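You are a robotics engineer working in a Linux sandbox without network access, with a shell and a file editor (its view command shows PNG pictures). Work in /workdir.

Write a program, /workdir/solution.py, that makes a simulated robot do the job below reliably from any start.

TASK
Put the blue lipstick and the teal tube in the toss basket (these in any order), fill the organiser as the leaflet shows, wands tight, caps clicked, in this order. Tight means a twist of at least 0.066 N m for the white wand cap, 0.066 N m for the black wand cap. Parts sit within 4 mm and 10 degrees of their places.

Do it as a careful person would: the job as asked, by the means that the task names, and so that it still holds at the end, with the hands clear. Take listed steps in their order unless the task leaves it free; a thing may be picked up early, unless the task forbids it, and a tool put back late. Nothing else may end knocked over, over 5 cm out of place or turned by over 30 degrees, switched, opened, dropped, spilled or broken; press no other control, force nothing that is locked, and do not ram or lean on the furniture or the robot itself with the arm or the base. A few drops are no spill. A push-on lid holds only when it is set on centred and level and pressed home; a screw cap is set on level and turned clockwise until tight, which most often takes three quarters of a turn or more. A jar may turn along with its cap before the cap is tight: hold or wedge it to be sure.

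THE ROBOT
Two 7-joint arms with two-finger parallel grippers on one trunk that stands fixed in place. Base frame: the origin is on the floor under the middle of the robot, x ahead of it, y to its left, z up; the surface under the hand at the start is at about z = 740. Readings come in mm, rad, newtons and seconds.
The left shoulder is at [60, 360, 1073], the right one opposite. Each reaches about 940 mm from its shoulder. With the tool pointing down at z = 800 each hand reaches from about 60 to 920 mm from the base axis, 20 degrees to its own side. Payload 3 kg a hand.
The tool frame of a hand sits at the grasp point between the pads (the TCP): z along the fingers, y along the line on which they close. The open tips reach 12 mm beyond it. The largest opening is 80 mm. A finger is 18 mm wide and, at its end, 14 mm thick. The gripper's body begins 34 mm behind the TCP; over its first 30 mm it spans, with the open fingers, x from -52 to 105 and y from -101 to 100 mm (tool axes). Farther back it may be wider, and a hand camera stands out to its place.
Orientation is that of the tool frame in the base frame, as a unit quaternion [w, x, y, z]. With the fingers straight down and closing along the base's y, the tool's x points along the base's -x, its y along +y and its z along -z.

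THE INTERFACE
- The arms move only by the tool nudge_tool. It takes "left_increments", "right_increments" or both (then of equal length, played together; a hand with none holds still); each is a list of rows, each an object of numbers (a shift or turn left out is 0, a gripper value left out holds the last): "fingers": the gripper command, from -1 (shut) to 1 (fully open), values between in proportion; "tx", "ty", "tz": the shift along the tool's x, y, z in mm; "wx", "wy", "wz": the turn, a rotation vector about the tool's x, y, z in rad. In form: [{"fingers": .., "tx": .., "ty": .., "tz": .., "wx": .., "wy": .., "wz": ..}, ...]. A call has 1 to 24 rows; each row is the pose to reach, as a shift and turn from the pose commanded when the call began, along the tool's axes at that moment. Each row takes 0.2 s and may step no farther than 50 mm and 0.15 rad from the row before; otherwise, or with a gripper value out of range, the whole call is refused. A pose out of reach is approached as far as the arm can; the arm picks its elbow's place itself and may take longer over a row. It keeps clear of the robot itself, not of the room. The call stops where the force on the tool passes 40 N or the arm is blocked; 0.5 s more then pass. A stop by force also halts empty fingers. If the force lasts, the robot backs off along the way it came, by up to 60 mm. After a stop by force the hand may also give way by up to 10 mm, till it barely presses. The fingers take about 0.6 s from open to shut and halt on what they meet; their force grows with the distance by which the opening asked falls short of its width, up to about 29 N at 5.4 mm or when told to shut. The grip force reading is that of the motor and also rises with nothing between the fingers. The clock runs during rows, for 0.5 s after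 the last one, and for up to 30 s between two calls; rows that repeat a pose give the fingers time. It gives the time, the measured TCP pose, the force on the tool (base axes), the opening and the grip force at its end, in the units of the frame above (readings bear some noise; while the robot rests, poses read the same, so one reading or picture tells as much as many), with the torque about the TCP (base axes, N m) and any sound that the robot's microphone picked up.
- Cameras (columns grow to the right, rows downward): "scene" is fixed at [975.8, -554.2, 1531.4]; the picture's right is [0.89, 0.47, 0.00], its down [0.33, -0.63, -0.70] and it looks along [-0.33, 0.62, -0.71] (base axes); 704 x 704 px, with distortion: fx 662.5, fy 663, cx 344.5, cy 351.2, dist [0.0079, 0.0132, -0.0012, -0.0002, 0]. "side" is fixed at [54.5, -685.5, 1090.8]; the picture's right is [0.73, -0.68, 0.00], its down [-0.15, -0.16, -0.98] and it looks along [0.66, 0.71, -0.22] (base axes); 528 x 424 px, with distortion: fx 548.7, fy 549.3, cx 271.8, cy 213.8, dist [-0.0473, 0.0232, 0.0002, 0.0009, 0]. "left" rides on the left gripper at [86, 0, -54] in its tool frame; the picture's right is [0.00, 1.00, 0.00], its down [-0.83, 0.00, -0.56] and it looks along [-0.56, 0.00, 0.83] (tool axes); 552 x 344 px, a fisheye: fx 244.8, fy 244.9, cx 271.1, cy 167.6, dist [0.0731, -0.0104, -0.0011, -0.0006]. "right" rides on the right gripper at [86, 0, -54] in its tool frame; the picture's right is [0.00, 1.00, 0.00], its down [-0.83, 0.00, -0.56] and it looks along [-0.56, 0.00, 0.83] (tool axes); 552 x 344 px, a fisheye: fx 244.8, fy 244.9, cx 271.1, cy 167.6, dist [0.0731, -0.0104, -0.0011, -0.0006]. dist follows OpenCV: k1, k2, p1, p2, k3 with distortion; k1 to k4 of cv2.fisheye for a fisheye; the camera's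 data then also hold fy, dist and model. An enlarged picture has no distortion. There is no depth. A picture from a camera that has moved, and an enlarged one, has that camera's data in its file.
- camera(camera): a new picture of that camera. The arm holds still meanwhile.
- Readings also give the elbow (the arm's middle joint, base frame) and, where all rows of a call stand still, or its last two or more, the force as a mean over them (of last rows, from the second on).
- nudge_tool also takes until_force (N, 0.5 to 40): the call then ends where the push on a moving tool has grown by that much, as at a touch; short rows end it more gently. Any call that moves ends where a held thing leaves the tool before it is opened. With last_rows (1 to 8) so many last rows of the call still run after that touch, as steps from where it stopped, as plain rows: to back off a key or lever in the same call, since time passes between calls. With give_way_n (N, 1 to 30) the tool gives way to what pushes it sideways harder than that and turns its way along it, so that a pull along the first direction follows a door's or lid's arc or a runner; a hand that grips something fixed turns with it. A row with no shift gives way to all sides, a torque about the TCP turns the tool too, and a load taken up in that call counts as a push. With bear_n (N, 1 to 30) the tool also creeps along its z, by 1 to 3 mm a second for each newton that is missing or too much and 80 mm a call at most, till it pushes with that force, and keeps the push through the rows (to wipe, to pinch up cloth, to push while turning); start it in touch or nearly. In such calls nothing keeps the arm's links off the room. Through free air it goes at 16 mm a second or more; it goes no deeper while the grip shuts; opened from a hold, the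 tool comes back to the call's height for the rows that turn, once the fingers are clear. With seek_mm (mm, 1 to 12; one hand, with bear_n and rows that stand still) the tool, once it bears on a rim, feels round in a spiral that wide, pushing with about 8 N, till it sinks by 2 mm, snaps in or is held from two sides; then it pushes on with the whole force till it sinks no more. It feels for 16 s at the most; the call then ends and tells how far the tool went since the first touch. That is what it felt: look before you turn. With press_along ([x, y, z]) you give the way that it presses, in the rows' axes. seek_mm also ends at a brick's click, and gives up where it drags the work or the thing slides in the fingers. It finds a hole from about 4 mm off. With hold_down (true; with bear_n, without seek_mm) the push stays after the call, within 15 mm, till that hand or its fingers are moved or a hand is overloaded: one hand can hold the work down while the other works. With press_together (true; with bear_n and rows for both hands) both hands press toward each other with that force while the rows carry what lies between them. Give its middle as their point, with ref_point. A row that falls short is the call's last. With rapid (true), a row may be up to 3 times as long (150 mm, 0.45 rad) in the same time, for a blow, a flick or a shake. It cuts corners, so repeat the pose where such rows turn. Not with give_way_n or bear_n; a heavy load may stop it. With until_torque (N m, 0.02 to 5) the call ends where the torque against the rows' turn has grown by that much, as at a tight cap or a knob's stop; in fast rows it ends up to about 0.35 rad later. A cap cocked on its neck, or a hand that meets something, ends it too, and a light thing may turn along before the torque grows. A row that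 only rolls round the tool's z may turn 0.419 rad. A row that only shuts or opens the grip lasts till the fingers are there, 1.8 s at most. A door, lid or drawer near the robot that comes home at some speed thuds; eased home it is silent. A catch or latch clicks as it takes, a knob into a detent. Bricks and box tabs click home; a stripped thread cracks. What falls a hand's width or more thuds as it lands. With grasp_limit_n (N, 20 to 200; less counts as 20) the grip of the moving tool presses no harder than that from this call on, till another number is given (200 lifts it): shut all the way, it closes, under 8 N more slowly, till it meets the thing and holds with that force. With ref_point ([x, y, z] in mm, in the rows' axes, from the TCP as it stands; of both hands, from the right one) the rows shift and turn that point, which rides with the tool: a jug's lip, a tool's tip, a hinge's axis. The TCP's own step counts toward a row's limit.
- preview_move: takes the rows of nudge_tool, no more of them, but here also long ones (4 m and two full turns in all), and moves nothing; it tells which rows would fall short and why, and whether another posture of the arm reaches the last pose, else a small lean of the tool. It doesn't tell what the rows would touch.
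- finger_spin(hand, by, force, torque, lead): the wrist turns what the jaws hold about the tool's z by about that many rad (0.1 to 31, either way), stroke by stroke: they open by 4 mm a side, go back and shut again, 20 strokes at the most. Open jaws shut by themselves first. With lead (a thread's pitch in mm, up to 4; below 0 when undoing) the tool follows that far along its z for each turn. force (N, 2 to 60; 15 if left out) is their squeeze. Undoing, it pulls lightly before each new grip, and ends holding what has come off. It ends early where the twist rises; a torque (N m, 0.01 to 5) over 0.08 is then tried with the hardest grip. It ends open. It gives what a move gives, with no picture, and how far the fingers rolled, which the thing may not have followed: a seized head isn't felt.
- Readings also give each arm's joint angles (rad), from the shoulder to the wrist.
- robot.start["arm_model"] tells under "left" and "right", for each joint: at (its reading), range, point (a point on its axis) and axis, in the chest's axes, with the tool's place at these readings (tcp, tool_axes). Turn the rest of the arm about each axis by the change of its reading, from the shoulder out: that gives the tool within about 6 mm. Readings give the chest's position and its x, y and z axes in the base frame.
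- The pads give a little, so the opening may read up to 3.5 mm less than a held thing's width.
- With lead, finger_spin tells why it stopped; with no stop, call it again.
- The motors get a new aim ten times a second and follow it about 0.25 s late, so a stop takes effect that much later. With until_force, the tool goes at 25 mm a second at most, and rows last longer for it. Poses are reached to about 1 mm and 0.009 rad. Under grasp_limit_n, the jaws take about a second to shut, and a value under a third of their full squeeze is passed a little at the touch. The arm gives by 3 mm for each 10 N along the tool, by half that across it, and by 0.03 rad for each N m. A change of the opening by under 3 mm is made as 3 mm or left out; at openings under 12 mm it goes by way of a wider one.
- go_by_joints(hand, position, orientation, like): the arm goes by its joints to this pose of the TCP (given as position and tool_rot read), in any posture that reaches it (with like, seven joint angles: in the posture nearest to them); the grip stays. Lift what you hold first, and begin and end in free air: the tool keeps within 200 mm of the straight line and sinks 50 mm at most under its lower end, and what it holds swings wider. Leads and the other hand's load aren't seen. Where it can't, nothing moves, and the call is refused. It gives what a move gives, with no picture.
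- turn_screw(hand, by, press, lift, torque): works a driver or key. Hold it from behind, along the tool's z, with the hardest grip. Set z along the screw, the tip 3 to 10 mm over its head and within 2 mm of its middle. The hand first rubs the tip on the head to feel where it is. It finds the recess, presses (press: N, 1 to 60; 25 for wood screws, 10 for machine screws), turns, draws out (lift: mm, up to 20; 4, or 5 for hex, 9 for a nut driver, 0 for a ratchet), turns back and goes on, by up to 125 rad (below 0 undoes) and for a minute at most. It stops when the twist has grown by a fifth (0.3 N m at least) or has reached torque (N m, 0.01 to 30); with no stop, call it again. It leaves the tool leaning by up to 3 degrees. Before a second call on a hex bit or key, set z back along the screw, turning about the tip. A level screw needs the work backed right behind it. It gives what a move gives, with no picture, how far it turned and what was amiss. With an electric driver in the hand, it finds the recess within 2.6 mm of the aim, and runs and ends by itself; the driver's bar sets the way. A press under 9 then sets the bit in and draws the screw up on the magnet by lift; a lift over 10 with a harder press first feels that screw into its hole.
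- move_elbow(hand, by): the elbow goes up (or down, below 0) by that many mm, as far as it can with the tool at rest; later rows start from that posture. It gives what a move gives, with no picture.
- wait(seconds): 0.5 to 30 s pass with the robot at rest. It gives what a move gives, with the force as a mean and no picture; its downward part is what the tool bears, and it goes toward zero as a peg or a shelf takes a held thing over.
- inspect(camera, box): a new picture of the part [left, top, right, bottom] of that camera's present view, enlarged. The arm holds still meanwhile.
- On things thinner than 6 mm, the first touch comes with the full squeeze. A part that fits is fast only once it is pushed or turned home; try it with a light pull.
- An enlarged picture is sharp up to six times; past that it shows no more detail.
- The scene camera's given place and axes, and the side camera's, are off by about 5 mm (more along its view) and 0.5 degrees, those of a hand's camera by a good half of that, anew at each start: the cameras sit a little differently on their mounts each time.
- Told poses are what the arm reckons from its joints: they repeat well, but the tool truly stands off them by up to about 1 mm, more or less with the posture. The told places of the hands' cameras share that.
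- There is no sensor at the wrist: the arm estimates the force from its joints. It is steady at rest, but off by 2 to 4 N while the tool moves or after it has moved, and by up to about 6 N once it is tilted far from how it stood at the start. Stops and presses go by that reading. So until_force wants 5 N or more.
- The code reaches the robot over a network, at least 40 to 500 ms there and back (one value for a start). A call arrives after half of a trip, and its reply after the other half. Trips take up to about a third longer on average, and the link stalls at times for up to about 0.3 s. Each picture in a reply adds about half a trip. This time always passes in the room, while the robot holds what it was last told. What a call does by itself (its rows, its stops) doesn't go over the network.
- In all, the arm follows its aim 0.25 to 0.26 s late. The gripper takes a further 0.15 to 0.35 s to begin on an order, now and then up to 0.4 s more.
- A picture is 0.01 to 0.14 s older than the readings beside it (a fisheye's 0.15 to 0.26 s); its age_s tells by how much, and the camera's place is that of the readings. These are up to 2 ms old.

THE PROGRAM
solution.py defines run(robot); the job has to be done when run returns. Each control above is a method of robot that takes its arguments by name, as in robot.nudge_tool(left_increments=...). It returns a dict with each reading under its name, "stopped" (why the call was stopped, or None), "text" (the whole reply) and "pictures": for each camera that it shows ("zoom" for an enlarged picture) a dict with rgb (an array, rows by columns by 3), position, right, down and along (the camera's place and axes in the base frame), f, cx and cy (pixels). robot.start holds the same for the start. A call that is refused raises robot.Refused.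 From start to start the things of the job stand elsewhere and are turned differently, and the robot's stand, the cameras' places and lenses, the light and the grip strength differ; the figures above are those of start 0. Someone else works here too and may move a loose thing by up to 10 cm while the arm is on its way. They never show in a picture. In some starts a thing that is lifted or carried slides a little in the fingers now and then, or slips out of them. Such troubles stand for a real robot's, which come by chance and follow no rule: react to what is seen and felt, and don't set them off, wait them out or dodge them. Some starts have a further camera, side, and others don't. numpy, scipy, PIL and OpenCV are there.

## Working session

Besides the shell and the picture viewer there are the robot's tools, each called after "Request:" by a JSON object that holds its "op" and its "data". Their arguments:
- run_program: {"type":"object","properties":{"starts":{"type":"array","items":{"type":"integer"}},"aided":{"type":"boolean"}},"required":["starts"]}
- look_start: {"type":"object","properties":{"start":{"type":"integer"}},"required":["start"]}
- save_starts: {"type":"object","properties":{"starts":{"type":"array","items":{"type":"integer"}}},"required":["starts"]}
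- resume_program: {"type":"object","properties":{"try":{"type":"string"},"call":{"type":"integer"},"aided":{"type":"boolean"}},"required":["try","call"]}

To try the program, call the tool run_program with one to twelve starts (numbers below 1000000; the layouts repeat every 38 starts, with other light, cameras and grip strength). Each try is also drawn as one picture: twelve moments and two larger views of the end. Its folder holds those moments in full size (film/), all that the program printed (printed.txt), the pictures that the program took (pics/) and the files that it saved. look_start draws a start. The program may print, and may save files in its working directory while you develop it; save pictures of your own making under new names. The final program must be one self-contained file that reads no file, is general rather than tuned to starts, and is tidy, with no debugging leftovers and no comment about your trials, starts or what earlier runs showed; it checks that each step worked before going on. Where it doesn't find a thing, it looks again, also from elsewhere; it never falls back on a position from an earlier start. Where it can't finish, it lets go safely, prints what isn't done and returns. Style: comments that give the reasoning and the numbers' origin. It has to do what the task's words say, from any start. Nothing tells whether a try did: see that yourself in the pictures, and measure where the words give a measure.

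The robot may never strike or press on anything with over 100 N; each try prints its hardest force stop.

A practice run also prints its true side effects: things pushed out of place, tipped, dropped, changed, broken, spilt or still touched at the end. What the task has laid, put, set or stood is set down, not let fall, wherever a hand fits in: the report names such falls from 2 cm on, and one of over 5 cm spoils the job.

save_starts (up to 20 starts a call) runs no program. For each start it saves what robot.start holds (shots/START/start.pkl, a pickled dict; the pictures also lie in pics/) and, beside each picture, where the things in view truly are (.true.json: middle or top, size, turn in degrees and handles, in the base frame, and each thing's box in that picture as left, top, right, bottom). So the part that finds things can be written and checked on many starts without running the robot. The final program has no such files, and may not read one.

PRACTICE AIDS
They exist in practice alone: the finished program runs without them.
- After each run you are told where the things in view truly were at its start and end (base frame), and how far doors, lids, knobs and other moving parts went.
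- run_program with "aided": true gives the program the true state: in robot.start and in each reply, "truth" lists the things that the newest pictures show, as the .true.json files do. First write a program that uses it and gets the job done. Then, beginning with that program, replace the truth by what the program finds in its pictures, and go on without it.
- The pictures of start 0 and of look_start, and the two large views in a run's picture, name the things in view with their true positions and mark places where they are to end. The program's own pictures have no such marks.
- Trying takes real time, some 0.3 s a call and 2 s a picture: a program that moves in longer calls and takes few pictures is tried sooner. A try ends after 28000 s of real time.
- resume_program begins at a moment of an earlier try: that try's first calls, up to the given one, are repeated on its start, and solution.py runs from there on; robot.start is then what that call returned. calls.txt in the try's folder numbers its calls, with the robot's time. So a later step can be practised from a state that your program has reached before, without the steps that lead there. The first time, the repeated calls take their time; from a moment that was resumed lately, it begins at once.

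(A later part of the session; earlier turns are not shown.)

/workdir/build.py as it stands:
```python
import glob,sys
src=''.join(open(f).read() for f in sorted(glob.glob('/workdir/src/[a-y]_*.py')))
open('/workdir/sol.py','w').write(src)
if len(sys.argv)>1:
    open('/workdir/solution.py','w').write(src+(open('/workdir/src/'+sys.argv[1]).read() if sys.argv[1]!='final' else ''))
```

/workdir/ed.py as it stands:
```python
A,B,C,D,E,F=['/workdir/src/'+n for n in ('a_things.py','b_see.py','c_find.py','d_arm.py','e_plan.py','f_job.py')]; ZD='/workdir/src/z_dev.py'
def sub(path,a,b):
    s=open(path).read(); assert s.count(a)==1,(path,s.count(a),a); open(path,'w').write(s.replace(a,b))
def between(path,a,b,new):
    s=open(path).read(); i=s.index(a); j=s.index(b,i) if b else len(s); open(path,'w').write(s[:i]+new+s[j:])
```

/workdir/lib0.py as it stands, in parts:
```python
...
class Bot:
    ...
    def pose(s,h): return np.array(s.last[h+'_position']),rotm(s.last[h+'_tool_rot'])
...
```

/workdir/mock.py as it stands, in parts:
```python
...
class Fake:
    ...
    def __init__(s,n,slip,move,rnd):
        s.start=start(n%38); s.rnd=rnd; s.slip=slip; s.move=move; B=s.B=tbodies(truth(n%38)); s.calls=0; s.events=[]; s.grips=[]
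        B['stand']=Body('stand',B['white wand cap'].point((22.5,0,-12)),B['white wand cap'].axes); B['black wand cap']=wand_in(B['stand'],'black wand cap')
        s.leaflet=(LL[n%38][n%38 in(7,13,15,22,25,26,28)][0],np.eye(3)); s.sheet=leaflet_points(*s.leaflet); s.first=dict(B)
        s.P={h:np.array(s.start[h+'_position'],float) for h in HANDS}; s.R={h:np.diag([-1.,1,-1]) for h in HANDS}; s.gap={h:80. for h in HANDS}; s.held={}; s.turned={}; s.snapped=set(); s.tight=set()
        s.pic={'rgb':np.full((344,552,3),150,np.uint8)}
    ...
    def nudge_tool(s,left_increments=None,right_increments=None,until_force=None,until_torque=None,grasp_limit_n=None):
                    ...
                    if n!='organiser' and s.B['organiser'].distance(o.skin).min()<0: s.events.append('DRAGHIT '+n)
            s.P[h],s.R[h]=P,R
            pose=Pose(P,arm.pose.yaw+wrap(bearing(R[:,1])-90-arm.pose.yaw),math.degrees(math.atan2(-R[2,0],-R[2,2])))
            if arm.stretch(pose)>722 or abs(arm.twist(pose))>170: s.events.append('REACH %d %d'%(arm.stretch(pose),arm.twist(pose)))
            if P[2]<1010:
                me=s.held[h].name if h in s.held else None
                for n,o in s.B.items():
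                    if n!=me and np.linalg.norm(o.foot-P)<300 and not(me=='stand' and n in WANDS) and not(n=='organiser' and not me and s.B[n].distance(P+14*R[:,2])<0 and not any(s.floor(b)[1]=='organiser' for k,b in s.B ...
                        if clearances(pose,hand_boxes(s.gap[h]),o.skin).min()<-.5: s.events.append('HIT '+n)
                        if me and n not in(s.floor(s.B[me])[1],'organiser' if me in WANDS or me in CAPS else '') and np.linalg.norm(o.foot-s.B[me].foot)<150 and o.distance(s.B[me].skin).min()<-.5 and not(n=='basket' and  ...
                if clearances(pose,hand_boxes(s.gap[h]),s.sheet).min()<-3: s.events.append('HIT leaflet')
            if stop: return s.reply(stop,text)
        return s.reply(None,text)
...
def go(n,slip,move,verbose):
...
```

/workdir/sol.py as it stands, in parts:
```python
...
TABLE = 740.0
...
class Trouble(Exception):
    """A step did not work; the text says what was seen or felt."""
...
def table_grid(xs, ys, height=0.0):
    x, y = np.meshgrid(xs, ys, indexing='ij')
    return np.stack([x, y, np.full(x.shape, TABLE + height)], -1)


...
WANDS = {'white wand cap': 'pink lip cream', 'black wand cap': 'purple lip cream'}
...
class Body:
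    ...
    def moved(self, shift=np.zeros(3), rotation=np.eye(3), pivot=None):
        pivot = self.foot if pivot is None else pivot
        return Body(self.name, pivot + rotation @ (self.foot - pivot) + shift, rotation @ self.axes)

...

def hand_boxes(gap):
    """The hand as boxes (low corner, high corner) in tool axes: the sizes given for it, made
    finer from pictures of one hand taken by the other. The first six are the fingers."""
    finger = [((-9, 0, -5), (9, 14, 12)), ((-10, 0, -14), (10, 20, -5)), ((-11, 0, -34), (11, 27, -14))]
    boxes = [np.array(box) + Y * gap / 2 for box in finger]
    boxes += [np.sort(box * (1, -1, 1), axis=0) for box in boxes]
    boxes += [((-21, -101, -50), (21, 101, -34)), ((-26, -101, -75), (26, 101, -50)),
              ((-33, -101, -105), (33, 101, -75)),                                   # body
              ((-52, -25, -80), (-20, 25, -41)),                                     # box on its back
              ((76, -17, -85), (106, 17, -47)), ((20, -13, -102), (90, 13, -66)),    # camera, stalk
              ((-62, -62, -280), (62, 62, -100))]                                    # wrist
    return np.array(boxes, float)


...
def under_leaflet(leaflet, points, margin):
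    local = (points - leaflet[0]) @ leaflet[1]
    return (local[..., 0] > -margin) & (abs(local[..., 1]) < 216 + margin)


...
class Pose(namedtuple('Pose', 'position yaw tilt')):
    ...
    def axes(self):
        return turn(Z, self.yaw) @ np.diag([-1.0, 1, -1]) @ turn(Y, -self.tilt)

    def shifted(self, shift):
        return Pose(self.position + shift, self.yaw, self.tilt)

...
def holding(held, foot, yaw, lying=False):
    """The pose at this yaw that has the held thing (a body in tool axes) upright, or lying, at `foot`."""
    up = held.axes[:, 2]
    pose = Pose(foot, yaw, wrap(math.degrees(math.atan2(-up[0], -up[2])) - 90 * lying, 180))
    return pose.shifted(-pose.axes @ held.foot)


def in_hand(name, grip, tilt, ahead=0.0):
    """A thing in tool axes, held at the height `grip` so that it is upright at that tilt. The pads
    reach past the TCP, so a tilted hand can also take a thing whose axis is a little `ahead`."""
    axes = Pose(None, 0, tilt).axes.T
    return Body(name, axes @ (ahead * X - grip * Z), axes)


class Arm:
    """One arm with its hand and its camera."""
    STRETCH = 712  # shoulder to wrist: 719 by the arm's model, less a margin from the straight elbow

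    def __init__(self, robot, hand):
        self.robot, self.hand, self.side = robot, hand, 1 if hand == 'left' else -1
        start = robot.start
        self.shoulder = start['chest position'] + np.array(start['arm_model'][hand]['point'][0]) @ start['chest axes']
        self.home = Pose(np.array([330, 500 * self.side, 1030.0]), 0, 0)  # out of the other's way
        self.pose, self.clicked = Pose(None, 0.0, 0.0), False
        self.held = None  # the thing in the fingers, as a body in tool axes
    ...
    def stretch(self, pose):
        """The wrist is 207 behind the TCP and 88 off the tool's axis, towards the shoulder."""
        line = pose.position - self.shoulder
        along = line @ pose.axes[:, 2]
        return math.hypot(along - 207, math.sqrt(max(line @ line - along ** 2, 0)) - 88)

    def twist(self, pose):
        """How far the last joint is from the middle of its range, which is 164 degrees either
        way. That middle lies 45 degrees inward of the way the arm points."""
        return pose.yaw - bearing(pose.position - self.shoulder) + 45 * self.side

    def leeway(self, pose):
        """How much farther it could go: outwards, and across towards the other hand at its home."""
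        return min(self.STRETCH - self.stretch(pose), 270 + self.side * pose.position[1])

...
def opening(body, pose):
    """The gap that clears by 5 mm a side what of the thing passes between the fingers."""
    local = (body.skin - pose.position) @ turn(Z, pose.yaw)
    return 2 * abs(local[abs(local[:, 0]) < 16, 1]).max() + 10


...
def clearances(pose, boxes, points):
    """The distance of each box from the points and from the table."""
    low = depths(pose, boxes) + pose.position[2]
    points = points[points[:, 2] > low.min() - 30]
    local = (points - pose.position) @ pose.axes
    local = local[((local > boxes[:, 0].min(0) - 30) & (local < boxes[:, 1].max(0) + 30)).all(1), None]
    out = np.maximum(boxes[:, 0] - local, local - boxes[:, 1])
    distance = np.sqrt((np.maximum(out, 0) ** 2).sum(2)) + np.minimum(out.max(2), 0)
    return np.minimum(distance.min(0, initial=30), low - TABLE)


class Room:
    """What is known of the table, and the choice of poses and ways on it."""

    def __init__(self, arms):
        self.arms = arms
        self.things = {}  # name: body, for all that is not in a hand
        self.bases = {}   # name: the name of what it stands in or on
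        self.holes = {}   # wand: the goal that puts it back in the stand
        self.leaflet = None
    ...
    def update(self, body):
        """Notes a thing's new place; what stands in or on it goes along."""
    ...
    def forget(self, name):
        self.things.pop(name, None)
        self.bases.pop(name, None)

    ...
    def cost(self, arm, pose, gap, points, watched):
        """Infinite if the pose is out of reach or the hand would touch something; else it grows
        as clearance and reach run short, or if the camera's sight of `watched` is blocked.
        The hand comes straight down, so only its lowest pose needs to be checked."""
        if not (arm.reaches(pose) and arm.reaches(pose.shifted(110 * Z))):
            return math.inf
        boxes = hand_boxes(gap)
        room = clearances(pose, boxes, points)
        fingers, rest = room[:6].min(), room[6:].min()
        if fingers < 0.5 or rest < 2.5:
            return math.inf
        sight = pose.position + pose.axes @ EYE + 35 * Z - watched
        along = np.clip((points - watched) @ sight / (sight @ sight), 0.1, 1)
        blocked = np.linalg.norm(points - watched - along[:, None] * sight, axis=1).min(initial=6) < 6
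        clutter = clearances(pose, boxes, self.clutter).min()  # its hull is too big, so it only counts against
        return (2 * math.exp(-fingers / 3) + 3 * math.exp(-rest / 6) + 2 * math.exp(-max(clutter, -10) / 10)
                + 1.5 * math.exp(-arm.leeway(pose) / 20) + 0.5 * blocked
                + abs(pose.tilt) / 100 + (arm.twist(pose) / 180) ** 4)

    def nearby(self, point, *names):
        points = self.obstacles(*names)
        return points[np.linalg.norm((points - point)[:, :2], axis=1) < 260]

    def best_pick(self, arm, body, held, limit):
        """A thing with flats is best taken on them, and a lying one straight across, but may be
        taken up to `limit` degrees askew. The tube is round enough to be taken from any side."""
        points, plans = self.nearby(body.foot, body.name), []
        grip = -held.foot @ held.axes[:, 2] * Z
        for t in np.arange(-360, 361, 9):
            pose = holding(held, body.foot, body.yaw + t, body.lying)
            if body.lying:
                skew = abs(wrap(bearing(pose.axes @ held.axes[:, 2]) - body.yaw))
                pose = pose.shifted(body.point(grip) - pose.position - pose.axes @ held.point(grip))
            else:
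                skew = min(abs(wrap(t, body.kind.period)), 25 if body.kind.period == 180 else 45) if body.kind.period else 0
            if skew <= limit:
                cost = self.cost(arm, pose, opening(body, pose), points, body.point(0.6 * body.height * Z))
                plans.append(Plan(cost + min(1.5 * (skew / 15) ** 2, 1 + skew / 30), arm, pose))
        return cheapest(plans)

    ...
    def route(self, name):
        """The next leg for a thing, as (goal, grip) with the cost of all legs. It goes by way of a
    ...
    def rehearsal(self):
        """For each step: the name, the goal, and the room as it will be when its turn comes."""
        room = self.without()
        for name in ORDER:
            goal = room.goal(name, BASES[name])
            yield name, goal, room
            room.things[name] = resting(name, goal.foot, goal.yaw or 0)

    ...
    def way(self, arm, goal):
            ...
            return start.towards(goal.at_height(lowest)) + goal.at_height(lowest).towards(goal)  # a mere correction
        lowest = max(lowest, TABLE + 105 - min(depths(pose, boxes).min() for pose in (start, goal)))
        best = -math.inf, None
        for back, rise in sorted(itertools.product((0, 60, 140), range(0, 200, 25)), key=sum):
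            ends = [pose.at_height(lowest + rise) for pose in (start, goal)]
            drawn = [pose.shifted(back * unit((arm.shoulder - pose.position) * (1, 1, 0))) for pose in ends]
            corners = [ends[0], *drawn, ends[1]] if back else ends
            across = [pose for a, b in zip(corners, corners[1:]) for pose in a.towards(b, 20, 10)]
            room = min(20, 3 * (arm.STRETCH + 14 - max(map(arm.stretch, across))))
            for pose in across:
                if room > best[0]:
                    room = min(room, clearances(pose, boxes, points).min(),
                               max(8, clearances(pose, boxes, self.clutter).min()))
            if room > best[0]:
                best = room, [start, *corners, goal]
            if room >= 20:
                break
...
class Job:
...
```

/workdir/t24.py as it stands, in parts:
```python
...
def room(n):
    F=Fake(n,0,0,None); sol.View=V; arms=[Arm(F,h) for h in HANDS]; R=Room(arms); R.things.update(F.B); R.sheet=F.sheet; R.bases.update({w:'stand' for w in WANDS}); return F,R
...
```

View /workdir/v/a.png

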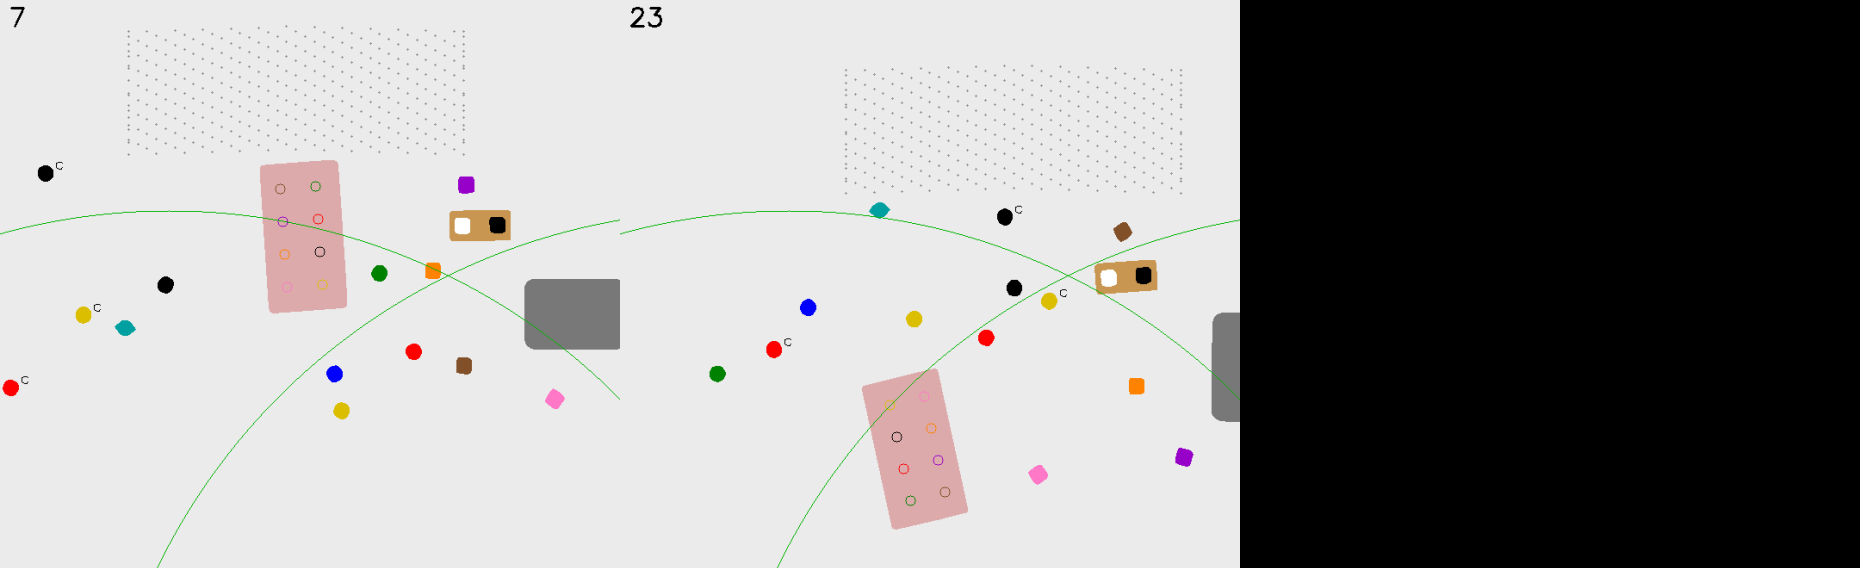

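```bash
cd /workdir && cat t24.py; cat o2.txt | tail -1; cat > t28.py <<'EOF'
from t24 import *
F,R=room(7)
for n in('blue lipstick','teal tube','pink lip cream','orange lip cream'): R.forget(n)
R.things['organiser']=R.things['organiser'].moved(-45*X)
b=R.things['purple lip cream']; print(b.foot,b.yaw,R.things['stand'].foot)
pts=R.nearby(b.foot,b.name); res=[]
for arm in R.arms:
  for tilt in range(0,48,2):
    g0=58.7+12*math.cos(math.radians(tilt))+9*math.sin(math.radians(tilt))
    for grip in (g0,g0+2,62):
      for ahead in (0,3,6):
        h=in_hand(b.name,grip,tilt,ahead)
        for yaw in range(-180,180,3):
            p=holding(h,b.foot,yaw)
            if arm.stretch(p)<722 and abs(arm.twist(p))<158:
                c=clearances(p,hand_boxes(opening(b,p)),pts)
                res.append((round(min(c[6:].min(),c[:6].min()+2),1),arm.hand,round(grip,1),tilt,ahead,yaw,round(arm.stretch(p)),round(arm.stretch(p.shifted(110*Z))),c.round()))
res.sort(key=lambda r:-r[0])
for r in res[:12]: print(r)
print()
for r in [r for r in res if r[6]<712 and r[7]<712][:12]: print(r)
EOF
OMP_NUM_THREADS=1 python t28.py
```

```text
from mock import *
np.set_printoptions(precision=1,suppress=True)
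def room(n):
    F=Fake(n,0,0,None); sol.View=V; arms=[Arm(F,h) for h in HANDS]; R=Room(arms); R.things.update(F.B); R.sheet=F.sheet; R.bases.update({w:'stand' for w in WANDS}); return F,R
def brute(R,name,grips,skip=()):
    b=R.things[name]; pts=R.nearby(b.foot,name,*skip); out=[]
    for arm in R.arms:
        for grip in grips:
            best=(-99,)
            for tilt in range(-60,61,3):
                for ahead in(0,4,8):
                    h=in_hand(name,grip,tilt,ahead*np.sign(tilt))
                    for yaw in range(-270,270,4):
                        p=holding(h,b.foot,yaw)
                        if arm.reaches(p):
                            c=clearances(p,hand_boxes(opening(b,p) if grip<66 else 18),pts).min()
                            if c>best[0]: best=(round(c,1),'tilt',tilt,'ahead',ahead,'yaw',yaw,'skew',round(wrap(yaw-b.yaw,90)),'str',round(arm.stretch(p)))
            print('  ',arm.hand,grip,skip,best)
if __name__=='__main__':
  for n in map(int,sys.argv[1:]):
    F,R=room(n); print(n,R.things['purple lip cream'].foot,R.things['stand'].foot)
    for x in('pink lip cream','orange lip cream'): R.forget(x)
    brute(R,'purple lip cream',(62,69)); brute(R,'purple lip cream',(62,),('white wand cap',))
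29 15/15 814 calls 99s  [] extra ['gold lipstick', 'teal tube'] [] []
[866. -24. 740.] 1.0 [816.4 -41.5 740. ]
(np.float64(6.4), 'right', 75.3, 24, 0, 3, 720, 713, array([27., 25., 17., 28., 27., 18.,  6., 12., 30., 30., 29., 21., 30.]))
(np.float64(6.0), 'right', 75.3, 24, 0, 0, 721, 714, array([27., 26., 18., 27., 25., 16.,  6., 12., 30., 30., 29., 21., 30.]))
(np.float64(5.7), 'right', 75.3, 24, 0, 6, 719, 712, array([26., 25., 16., 28., 28., 20.,  6., 12., 30., 30., 29., 21., 30.]))
(np.float64(5.6), 'right', 73.3, 24, 0, 3, 720, 713, array([26., 25., 16., 27., 27., 18.,  6., 10., 30., 30., 29., 19., 30.]))
(np.float64(5.1), 'right', 75.2, 22, 0, 12, 722, 715, array([23., 23., 15., 30., 30., 23.,  5., 14., 30., 30., 24., 22., 30.]))
(np.float64(5.1), 'right', 73.3, 24, 0, 0, 722, 714, array([27., 26., 17., 26., 25., 16.,  5., 10., 30., 30., 29., 19., 30.]))
(np.float64(5.1), 'right', 75.4, 26, 0, 3, 716, 708, array([27., 25., 16., 28., 27., 17.,  5., 11., 30., 30., 30., 20., 30.]))
(np.float64(4.9), 'right', 73.3, 24, 0, 6, 719, 712, array([25., 25., 16., 28., 27., 19.,  5., 10., 30., 30., 29., 19., 30.]))
(np.float64(4.9), 'right', 75.3, 24, 0, 9, 718, 711, array([24., 24., 15., 29., 29., 21.,  5., 12., 30., 30., 27., 21., 30.]))
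(np.float64(4.8), 'right', 75.2, 22, 3, 3, 722, 715, array([24., 23., 15., 25., 24., 16.,  5., 14., 30., 30., 30., 24., 30.]))
(np.float64(4.7), 'right', 75.4, 26, 0, 0, 717, 709, array([28., 26., 17., 27., 25., 15.,  5., 11., 30., 30., 29., 20., 30.]))
(np.float64(4.5), 'right', 75.4, 26, 0, 6, 715, 707, array([26., 24., 15., 29., 28., 19.,  4., 11., 30., 30., 29., 20., 30.]))

(np.float64(3.2), 'right', 75.5, 28, 0, 6, 711, 702, array([26., 24., 14., 29., 28., 18.,  3.,  9., 28., 30., 30., 18., 30.]))
(np.float64(2.5), 'right', 75.6, 30, 0, 3, 708, 699, array([27., 25., 14., 28., 26., 15.,  2.,  8., 27., 30., 29., 17., 30.]))
(np.float64(2.3), 'right', 73.5, 28, 0, 6, 711, 702, array([25., 24., 14., 28., 27., 18.,  2.,  7., 26., 30., 29., 17., 30.]))
(np.float64(2.3), 'right', 75.5, 28, 0, 9, 710, 701, array([25., 23., 13., 29., 29., 19.,  2.,  9., 28., 30., 27., 19., 30.]))
(np.float64(2.1), 'right', 75.6, 30, 0, 0, 710, 700, array([28., 25., 15., 27., 24., 13.,  2.,  8., 27., 30., 29., 17., 30.]))
(np.float64(1.9), 'right', 75.6, 30, 0, 6, 707, 697, array([26., 24., 13., 29., 28., 17.,  2.,  8., 26., 30., 28., 17., 30.]))
(np.float64(1.5), 'right', 73.6, 30, 0, 3, 709, 699, array([26., 25., 14., 27., 26., 15.,  1.,  6., 25., 30., 28., 15., 30.]))
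(np.float64(1.4), 'right', 73.5, 28, 0, 9, 710, 701, array([24., 23., 13., 28., 28., 19.,  1.,  7., 26., 30., 27., 17., 30.]))
(np.float64(1.4), 'right', 75.5, 28, 0, 12, 709, 700, array([24., 22., 12., 30., 30., 20.,  1.,  9., 28., 30., 25., 17., 30.]))
(np.float64(1.2), 'right', 75.5, 28, 3, 3, 709, 700, array([24., 22., 12., 25., 23., 13.,  1.,  9., 29., 30., 30., 20., 30.]))
(np.float64(1.1), 'right', 73.6, 30, 0, 0, 710, 700, array([27., 25., 15., 26., 24., 13.,  1.,  6., 25., 30., 28., 15., 30.]))
(np.float64(1.1), 'right', 75.6, 32, 0, 3, 705, 694, array([27., 24., 13., 28., 26., 14.,  1.,  6., 25., 30., 27., 16., 30.]))
```

```bash
cd /workdir && cat o2.txt | tail -1; pkill -f mock.py; cat src/z_reach.py; cat > t29.py <<'EOF'
import faulthandler; faulthandler.dump_traceback_later(100,exit=True)
from mock import *
mv=Job.move
def m(j,n,l): print(time.process_time(),n,l.__name__,flush=True); mv(j,n,l)
Job.move=m
sol.Trouble.__init__=lambda t,m:print('T',m,flush=True)
go(int(sys.argv[1]),0,0,1)
EOF
OMP_NUM_THREADS=1 python t29.py 23 2>&1 | tail -40
```

```text
29 15/15 814 calls 99s  [] extra ['gold lipstick', 'teal tube'] [] []


def run(robot):
    import pickle
    rng=np.random.default_rng(2); out=[]
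    A={h:Arm(robot,h) for h in HANDS}
    for a in A.values(): a.go(a.home)
    for h,a in A.items():
        a.go(Pose(np.array([600,150.*a.side,1000]),-120*a.side,0)); a.settle(); n=0
        while n<130:
            p=Pose(np.array([rng.uniform(500,960),a.side*rng.uniform(-200,450),rng.uniform(780,850)]),rng.uniform(-280,280),float(rng.choice([-60,-45,-30,-20,-10,0,10,20,30,45])))
            s,t=a.stretch(p),a.twist(p)
            if s>714 or s<(640 if n%2 else 400) or not 125<-t*a.side<195: continue
            n+=1
            P=a.pose.towards(p.at_height(930),300,40)+[p]
            rows=[dict(zip(('tx','ty','tz','wx','wy','wz'),map(float,(*(q.position-a.pose.position)@a.axes,*Rotation.from_matrix(a.axes.T@q.axes).as_rotvec())))) for q in P]
            try: r=robot.preview_move(**{h+'_increments':rows})['text']
            except robot.Refused as e: r='REFUSED '+str(e)
            out.append((h,tuple(p),s,t,len(rows),r))
        a.go(a.home)
    for h in HANDS:
        S=sorted([o for o in out if o[0]==h],key=lambda o:abs(o[3]))
        print(h,'twist',' '.join('%d/%d%s'%(abs(o[3]),o[1][2],'' if 'every row' in o[-1] else 'X%d'%o[2]) for o in S))
    pickle.dump(out,open('reach.pkl','wb'))
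48.063457351 blue lipstick r2
54.094911481 teal tube r2
58.300368539 pink lip cream r2
58.698781852 orange lip cream r2
59.551721815 purple lip cream r2
60.676531515 brown lip cream r2
61.617738603 white wand cap r2
63.765987888 black wand cap r2
68.048446318 gold lipstick r2
76.155425194 black lipstick r2
89.340396718 red lipstick r2
Timeout (0:01:40)!
Thread 0x00007fe37f2e1780 (most recent call first):
  File "/workdir/sol.py", line 986 in clearances
  File "/workdir/sol.py", line 1059 in cost
  File "/workdir/sol.py", line 1101 in <genexpr>
  File "/workdir/sol.py", line 966 in cheapest
  File "/workdir/sol.py", line 1101 in best_place
  File "/workdir/sol.py", line 1129 in best_grip
  File "/workdir/sol.py", line 1140 in route
  File "/workdir/mock.py", line 109 in r2
  File "/workdir/sol.py", line 1467 in move
  File "/workdir/t29.py", line 4 in m
  File "/workdir/sol.py", line 1660 in bring
  File "/workdir/sol.py", line 1704 in persist
  File "/workdir/sol.py", line 1715 in work
  File "/workdir/sol.py", line 1737 in run
  File "/workdir/mock.py", line 113 in go
  File "/workdir/t29.py", line 7 in <module>
```

```bash
cd /workdir && cat > t30.py <<'EOF'
from t24 import *
F,R=room(int(sys.argv[1]))
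for name,goal,r in R.rehearsal():
    t=time.time()
    g,p=r.route(name)
    print(name,g.base,p.arm and (p.arm.hand,p.pose.position,p.pose[1:]),'%.1f'%p.cost,'%.1fs'%(time.time()-t),flush=True)
EOF
OMP_NUM_THREADS=1 python t30.py 23; cat o2.txt | tail -2
```

```text
blue lipstick basket ('left', array([716., 335., 793.]), (np.float64(-20.999999999999986), 20.0)) 1.0 2.2s
34 15/15 743 calls 180s  [] extra ['teal tube', 'purple lip cream'] ['purple lip cream>None r25:8.1'] []
29 15/15 814 calls 99s  [] extra ['gold lipstick', 'teal tube'] [] []Traceback (most recent call last):
  File "/workdir/t30.py", line 5, in <module>
    g,p=r.route(name)
        ~~~~~~~^^^^^^
  File "/workdir/sol.py", line 1142, in route
    rest = self.resting_place(name)
  File "/workdir/sol.py", line 1262, in resting_place
    return self.holes[name] if name in WANDS else self.free_spot(name)
                                                  ~~~~~~~~~~~~~~^^^^^^
  File "/workdir/sol.py", line 1258, in free_spot
    raise Trouble('there is no free spot on the table')
sol.Trouble: there is no free spot on the table
```

```bash
cd /workdir && python - <<'EOF'
from ed import *
sub('/workdir/t24.py',"R.bases.update({w:'stand' for w in WANDS}); return F,R","R.bases.update({w:'stand' for w in WANDS}); R.update(R.things['stand']); grid=table_grid(np.arange(370,900,10.),np.arange(-350,500,10.)).reshape(-1,3); R.clear=grid[~under_leaflet(F.leaflet,grid,40)]; return F,R")
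EOF
OMP_NUM_THREADS=1 python t30.py 23; grep -h "grip \|route" runs/*_start23/log.txt | tail -30
```

```text
blue lipstick basket ('left', array([716., 335., 793.]), (np.float64(-20.999999999999986), 20.0)) 1.0 2.4s
teal tube basket ('left', array([835., 243., 798.]), (np.float64(-14.0), 25.0)) 3.2 4.7s
pink lip cream organiser ('left', array([512.,  38., 793.]), (np.float64(-55.00000000000001), 0.0)) 0.2 0.1s
orange lip cream organiser ('left', array([620., -89., 830.]), (np.float64(-89.99999999999999), 0.0)) 0.3 0.1s
purple lip cream organiser ('left', array([ 533., -150.,  793.]), (np.float64(-106.0), 30.0)) 1.0 0.6s
brown lip cream organiser ('right', array([809., -71., 830.]), (np.float64(31.999999999999993), 15.0)) 0.9 0.4s
white wand cap pink lip cream ('right', array([752., -53., 832.]), (np.float64(94.0), 0.0)) 0.8 0.4s
black wand cap purple lip cream ('right', array([755.1, -97.9, 832. ]), (np.float64(94.0), 0.0)) 0.4 0.3s
gold lipstick organiser ('left', array([702., 198., 793.]), (np.float64(-109.0), 30.0)) 1.0 3.3s
black lipstick organiser ('left', array([740.,  69., 798.]), (np.float64(-62.99999999999999), 25.0)) 1.9 7.0s
red lipstick organiser ('left', array([679., 105., 793.]), (np.float64(67.0), 35.0)) 1.7 6.4s
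green lipstick organiser ('left', array([635., 452., 810.]), (np.float64(-30.0), 10.0)) 0.8 2.1s
gold cap gold lipstick ('left', array([724.,  24., 779.]), (np.float64(-34.99999999999999), 10.0)) 0.9 2.8s
black cap black lipstick ('left', array([827.,  81., 783.]), (np.float64(-17.0), 20.0)) 2.0 7.1s
red cap red lipstick ('left', array([665., 379., 783.]), (np.float64(-39.0), 5.0)) 1.4 8.4sgrep: runs/*_start23/log.txt: No such file or directory
```

```bash
cd /workdir && python - <<'EOF'
from ed import *
sub(D,"STRETCH = 712  # shoulder to wrist: 719 by the arm's model, less a margin from the straight elbow","STRETCH = 716  # shoulder to wrist: 719 by the arm's model, less a margin from the straight elbow")
sub(E,"+ 1.5 * math.exp(-arm.leeway(pose) / 20) + 0.5 * blocked","+ 1.8 * math.exp(-arm.leeway(pose) / 20) + 0.5 * blocked")
sub(E,"for t in np.arange(-360, 361, 9):","for t in np.arange(-360, 361, 4.5 if limit > 40 else 9):")
sub(E,"room = min(20, 3 * (arm.STRETCH + 14 - max(map(arm.stretch, across))))","room = min(20, 3 * (arm.STRETCH + 7 - max(map(arm.stretch, across))))")
EOF
export OMP_NUM_THREADS=1; python build.py; sed -i 's/later(100/later(240/' t29.py; (python t29.py 7 > o1.txt 2>&1 &); python t29.py 23 2>&1 | tail -30; cat o1.txt
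```

```text
48.451073866 blue lipstick r2
56.080966316 teal tube r2
61.597485757 pink lip cream r2
62.145586078 orange lip cream r2
63.198309806 purple lip cream r2
64.482733712 brown lip cream r2
65.63287663 white wand cap r2
68.123510938 black wand cap r2
73.333736498 gold lipstick r2
82.62990398 black lipstick r2
93.644438942 red lipstick r2
103.436455559 green lipstick r2
108.461083357 gold cap r2
117.756466414 black cap r2
130.229478241 red cap r2
23 15/15 705 calls 141s  ['HIT teal tube'] extra [] ['blue lipstick>basket l15:1.0', 'teal tube>basket l25:3.2', 'pink lip cream>organiser l0:0.2', 'orange lip cream>organiser l0:0.3', 'purple lip cream>organiser l30:1.0', 'brown lip cream>organiser r15:0.9', 'white wand cap>pink lip cream r0:0.8', 'black wand cap>purple lip cream r0:0.4', 'gold lipstick>organiser l30:0.9', 'black lipstick>organiser l20:1.9', 'red lipstick>organiser l30:1.6', 'green lipstick>organiser l5:0.7', 'gold cap>gold lipstick l5:0.8', 'black cap>black lipstick l20:2.0', 'red cap>red lipstick l0:1.2'] []
47.303751994 blue lipstick r2
52.045668235 teal tube r2
54.74721114 pink lip cream r2
55.916144188 orange lip cream r2
113.521997677 purple lip cream r2
120.284217485 purple lip cream r2
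120.877750657 brown lip cream r2
122.161782775 white wand cap r2
124.933687349 black wand cap r2
129.251807802 gold lipstick r2
135.556886907 black lipstick r2
```

```bash
cd /workdir && export OMP_NUM_THREADS=1; cat o1.txt | tail -2; python -m cProfile -s cumtime t30.py 23 | grep -A32 "Ordered by"; python -m cProfile -s tottime t30.py 23 | grep -A14 "Ordered by"
```

```text
135.556886907 black lipstick r2
142.777748454 red lipstick r2
   Ordered by: cumulative time

   ncalls  tottime  percall  cumtime  percall filename:lineno(function)
    515/1    0.005    0.000   47.255   47.255 {built-in method builtins.exec}
        1    0.001    0.001   47.255   47.255 t30.py:1(<module>)
       15    0.000    0.000   46.641    3.109 sol.py:1135(route)
       17    0.073    0.004   46.639    2.743 sol.py:1124(best_grip)
    78846    1.452    0.000   42.609    0.001 sol.py:1052(cost)
     1078    0.052    0.000   39.323    0.036 sol.py:1092(best_place)
     1866    0.024    0.000   37.681    0.020 sol.py:965(cheapest)
    47410    0.077    0.000   37.631    0.001 sol.py:1101(<genexpr>)
    41993   13.539    0.000   36.205    0.001 sol.py:980(clearances)
   468005   22.943    0.000   22.943    0.000 {method 'reduce' of 'numpy.ufunc' objects}
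   116501    0.060    0.000   14.560    0.000 {method 'max' of 'numpy.ndarray' objects}
   116501    0.031    0.000   14.500    0.000 _methods.py:41(_amax)
      394    0.208    0.001    7.208    0.018 sol.py:1075(best_pick)
    84385    0.054    0.000    5.958    0.000 {method 'sum' of 'numpy.ndarray' objects}
    84385    0.025    0.000    5.904    0.000 _methods.py:49(_sum)
   154142    0.127    0.000    3.421    0.000 functools.py:1009(__get__)
   154109    0.676    0.000    3.220    0.000 sol.py:764(axes)
   107753    0.122    0.000    2.793    0.000 sol.py:855(reaches)
   152242    0.627    0.000    2.380    0.000 sol.py:840(stretch)
   340780    2.127    0.000    2.227    0.000 sol.py:32(turn)
    83686    0.315    0.000    2.223    0.000 sol.py:785(holding)
       71    0.004    0.000    1.514    0.021 __init__.py:1(<module>)
   209965    0.103    0.000    1.427    0.000 {method 'min' of 'numpy.ndarray' objects}
   209965    0.062    0.000    1.324    0.000 _methods.py:45(_amin)
    28741    0.575    0.000    1.050    0.000 sol.py:246(hand_boxes)
    15125    0.227    0.000    0.831    0.000 _linalg.py:2623(norm)
    41993    0.027    0.000    0.795    0.000 {method 'all' of 'numpy.ndarray' objects}
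    41995    0.015    0.000    0.768    0.000 _methods.py:66(_all)
    633/1    0.004    0.000    0.600    0.600 <frozen importlib._bootstrap>:1349(_find_and_load)
    631/1    0.002    0.000    0.600    0.600 <frozen importlib._bootstrap>:1304(_find_and_load_unlocked)
   Ordered by: internal time

   ncalls  tottime  percall  cumtime  percall filename:lineno(function)
   468005   24.041    0.000   24.041    0.000 {method 'reduce' of 'numpy.ufunc' objects}
    41993   14.386    0.000   38.153    0.001 sol.py:980(clearances)
   340780    2.210    0.000    2.308    0.000 sol.py:32(turn)
    78846    1.540    0.000   44.971    0.001 sol.py:1052(cost)
   154109    0.719    0.000    3.379    0.000 sol.py:764(axes)
   152242    0.645    0.000    2.554    0.000 sol.py:840(stretch)
    28741    0.628    0.000    1.144    0.000 sol.py:246(hand_boxes)
    83686    0.323    0.000    2.253    0.000 sol.py:785(holding)
   154111    0.306    0.000    0.522    0.000 _twodim_base_impl.py:258(diag)
    32514    0.285    0.000    0.587    0.000 sol.py:969(opening)
   122640    0.281    0.000    0.281    0.000 {built-in method numpy.array}
    15125    0.228    0.000    0.847    0.000 _linalg.py:2623(norm)
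```

```bash
cd /workdir && export OMP_NUM_THREADS=1; cat o1.txt | tail -22; python - <<'EOF'
from ed import *
between(E,"    points = points[points[:, 2] > low.min() - 30]","class Room:",'''    local = pose.axes.T @ (points[points[:, 2] > low.min() - 30] - pose.position).T
    lows, highs = np.ascontiguousarray(boxes.transpose(1, 2, 0))[..., None]  # x, y, z first, which is faster
    local = local.compress(((local > lows.min(1) - 30) & (local < highs.max(1) + 30)).all(0), 1)[:, None]
    out = np.maximum(lows - local, local - highs)
    distance = np.sqrt((np.maximum(out, 0) ** 2).sum(0)) + np.minimum(out.max(0), 0)
    return np.minimum(distance.min(1, initial=30), low - TABLE)


''')
sub(A,"def hand_boxes(gap):","@functools.lru_cache(64)\ndef hand_boxes(gap):")
EOF
python build.py;  python -m cProfile -s tottime t30.py 23 | grep -A14 "Ordered by"
```

```text
47.303751994 blue lipstick r2
52.045668235 teal tube r2
54.74721114 pink lip cream r2
55.916144188 orange lip cream r2
113.521997677 purple lip cream r2
120.284217485 purple lip cream r2
120.877750657 brown lip cream r2
122.161782775 white wand cap r2
124.933687349 black wand cap r2
129.251807802 gold lipstick r2
135.556886907 black lipstick r2
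142.777748454 red lipstick r2
148.787646316 green lipstick r2
153.093060053 gold cap r2
159.830295559 black cap r2
168.566907945 red cap r2
7 15/15 736 calls 176s {'organiser': 45} [] extra ['purple lip cream'] ['blue lipstick>basket r5:0.6', 'teal tube>basket l30:1.7', 'pink lip cream>organiser l0:0.8', 'orange lip cream>organiser l10:0.6', 'purple lip cream>None r28:9.6', 'purple lip cream>organiser l-10:1.5', 'brown lip cream>organiser l5:0.5', 'white wand cap>pink lip cream l47:2.6', 'black wand cap>purple lip cream l40:3.5', 'gold lipstick>organiser l-20:0.7', 'black lipstick>organiser l0:1.9', 'red lipstick>organiser l0:1.9', 'green lipstick>organiser l0:1.8', 'gold cap>gold lipstick l-10:0.8', 'black cap>black lipstick l20:2.6', 'red cap>red lipstick l0:1.3'] []
   Ordered by: internal time

   ncalls  tottime  percall  cumtime  percall filename:lineno(function)
    41993    7.552    0.000    9.208    0.000 sol.py:981(clearances)
   340780    2.060    0.000    2.155    0.000 sol.py:32(turn)
   468005    1.768    0.000    1.768    0.000 {method 'reduce' of 'numpy.ufunc' objects}
    78846    1.372    0.000   14.327    0.000 sol.py:1053(cost)
   154109    0.668    0.000    3.119    0.000 sol.py:765(axes)
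   152242    0.619    0.000    2.260    0.000 sol.py:841(stretch)
    83686    0.318    0.000    2.229    0.000 sol.py:786(holding)
    32514    0.290    0.000    0.602    0.000 sol.py:970(opening)
   154111    0.276    0.000    0.474    0.000 _twodim_base_impl.py:258(diag)
    15125    0.219    0.000    0.832    0.000 _linalg.py:2623(norm)
    41993    0.202    0.000    0.297    0.000 sol.py:976(depths)
      394    0.199    0.001    4.719    0.012 sol.py:1076(best_pick)
```

```bash
cd /workdir && export OMP_NUM_THREADS=1; python build.py z_dev.py; python - <<'EOF'
from ed import *
M='/workdir/mock.py'
sub(M,"s.events.append('HIT '+n)","s.events.append('HIT %s #%d box %d'%(n,s.calls-s.grabbed,clearances(pose,hand_boxes(s.gap[h]),o.skin).argmin()))")
sub(M,"s.grips=[]","s.grips=[]; s.grabbed=0")
EOF
mkdir -p /tmp/m1 && cp sol.py mock.py dev.py off.py mont.py /tmp/m1/ && cd /tmp/m1 && (nohup nice python mock.py $(seq 0 37) > /workdir/o1.txt 2>&1 &)
```

```text
(no output)
```

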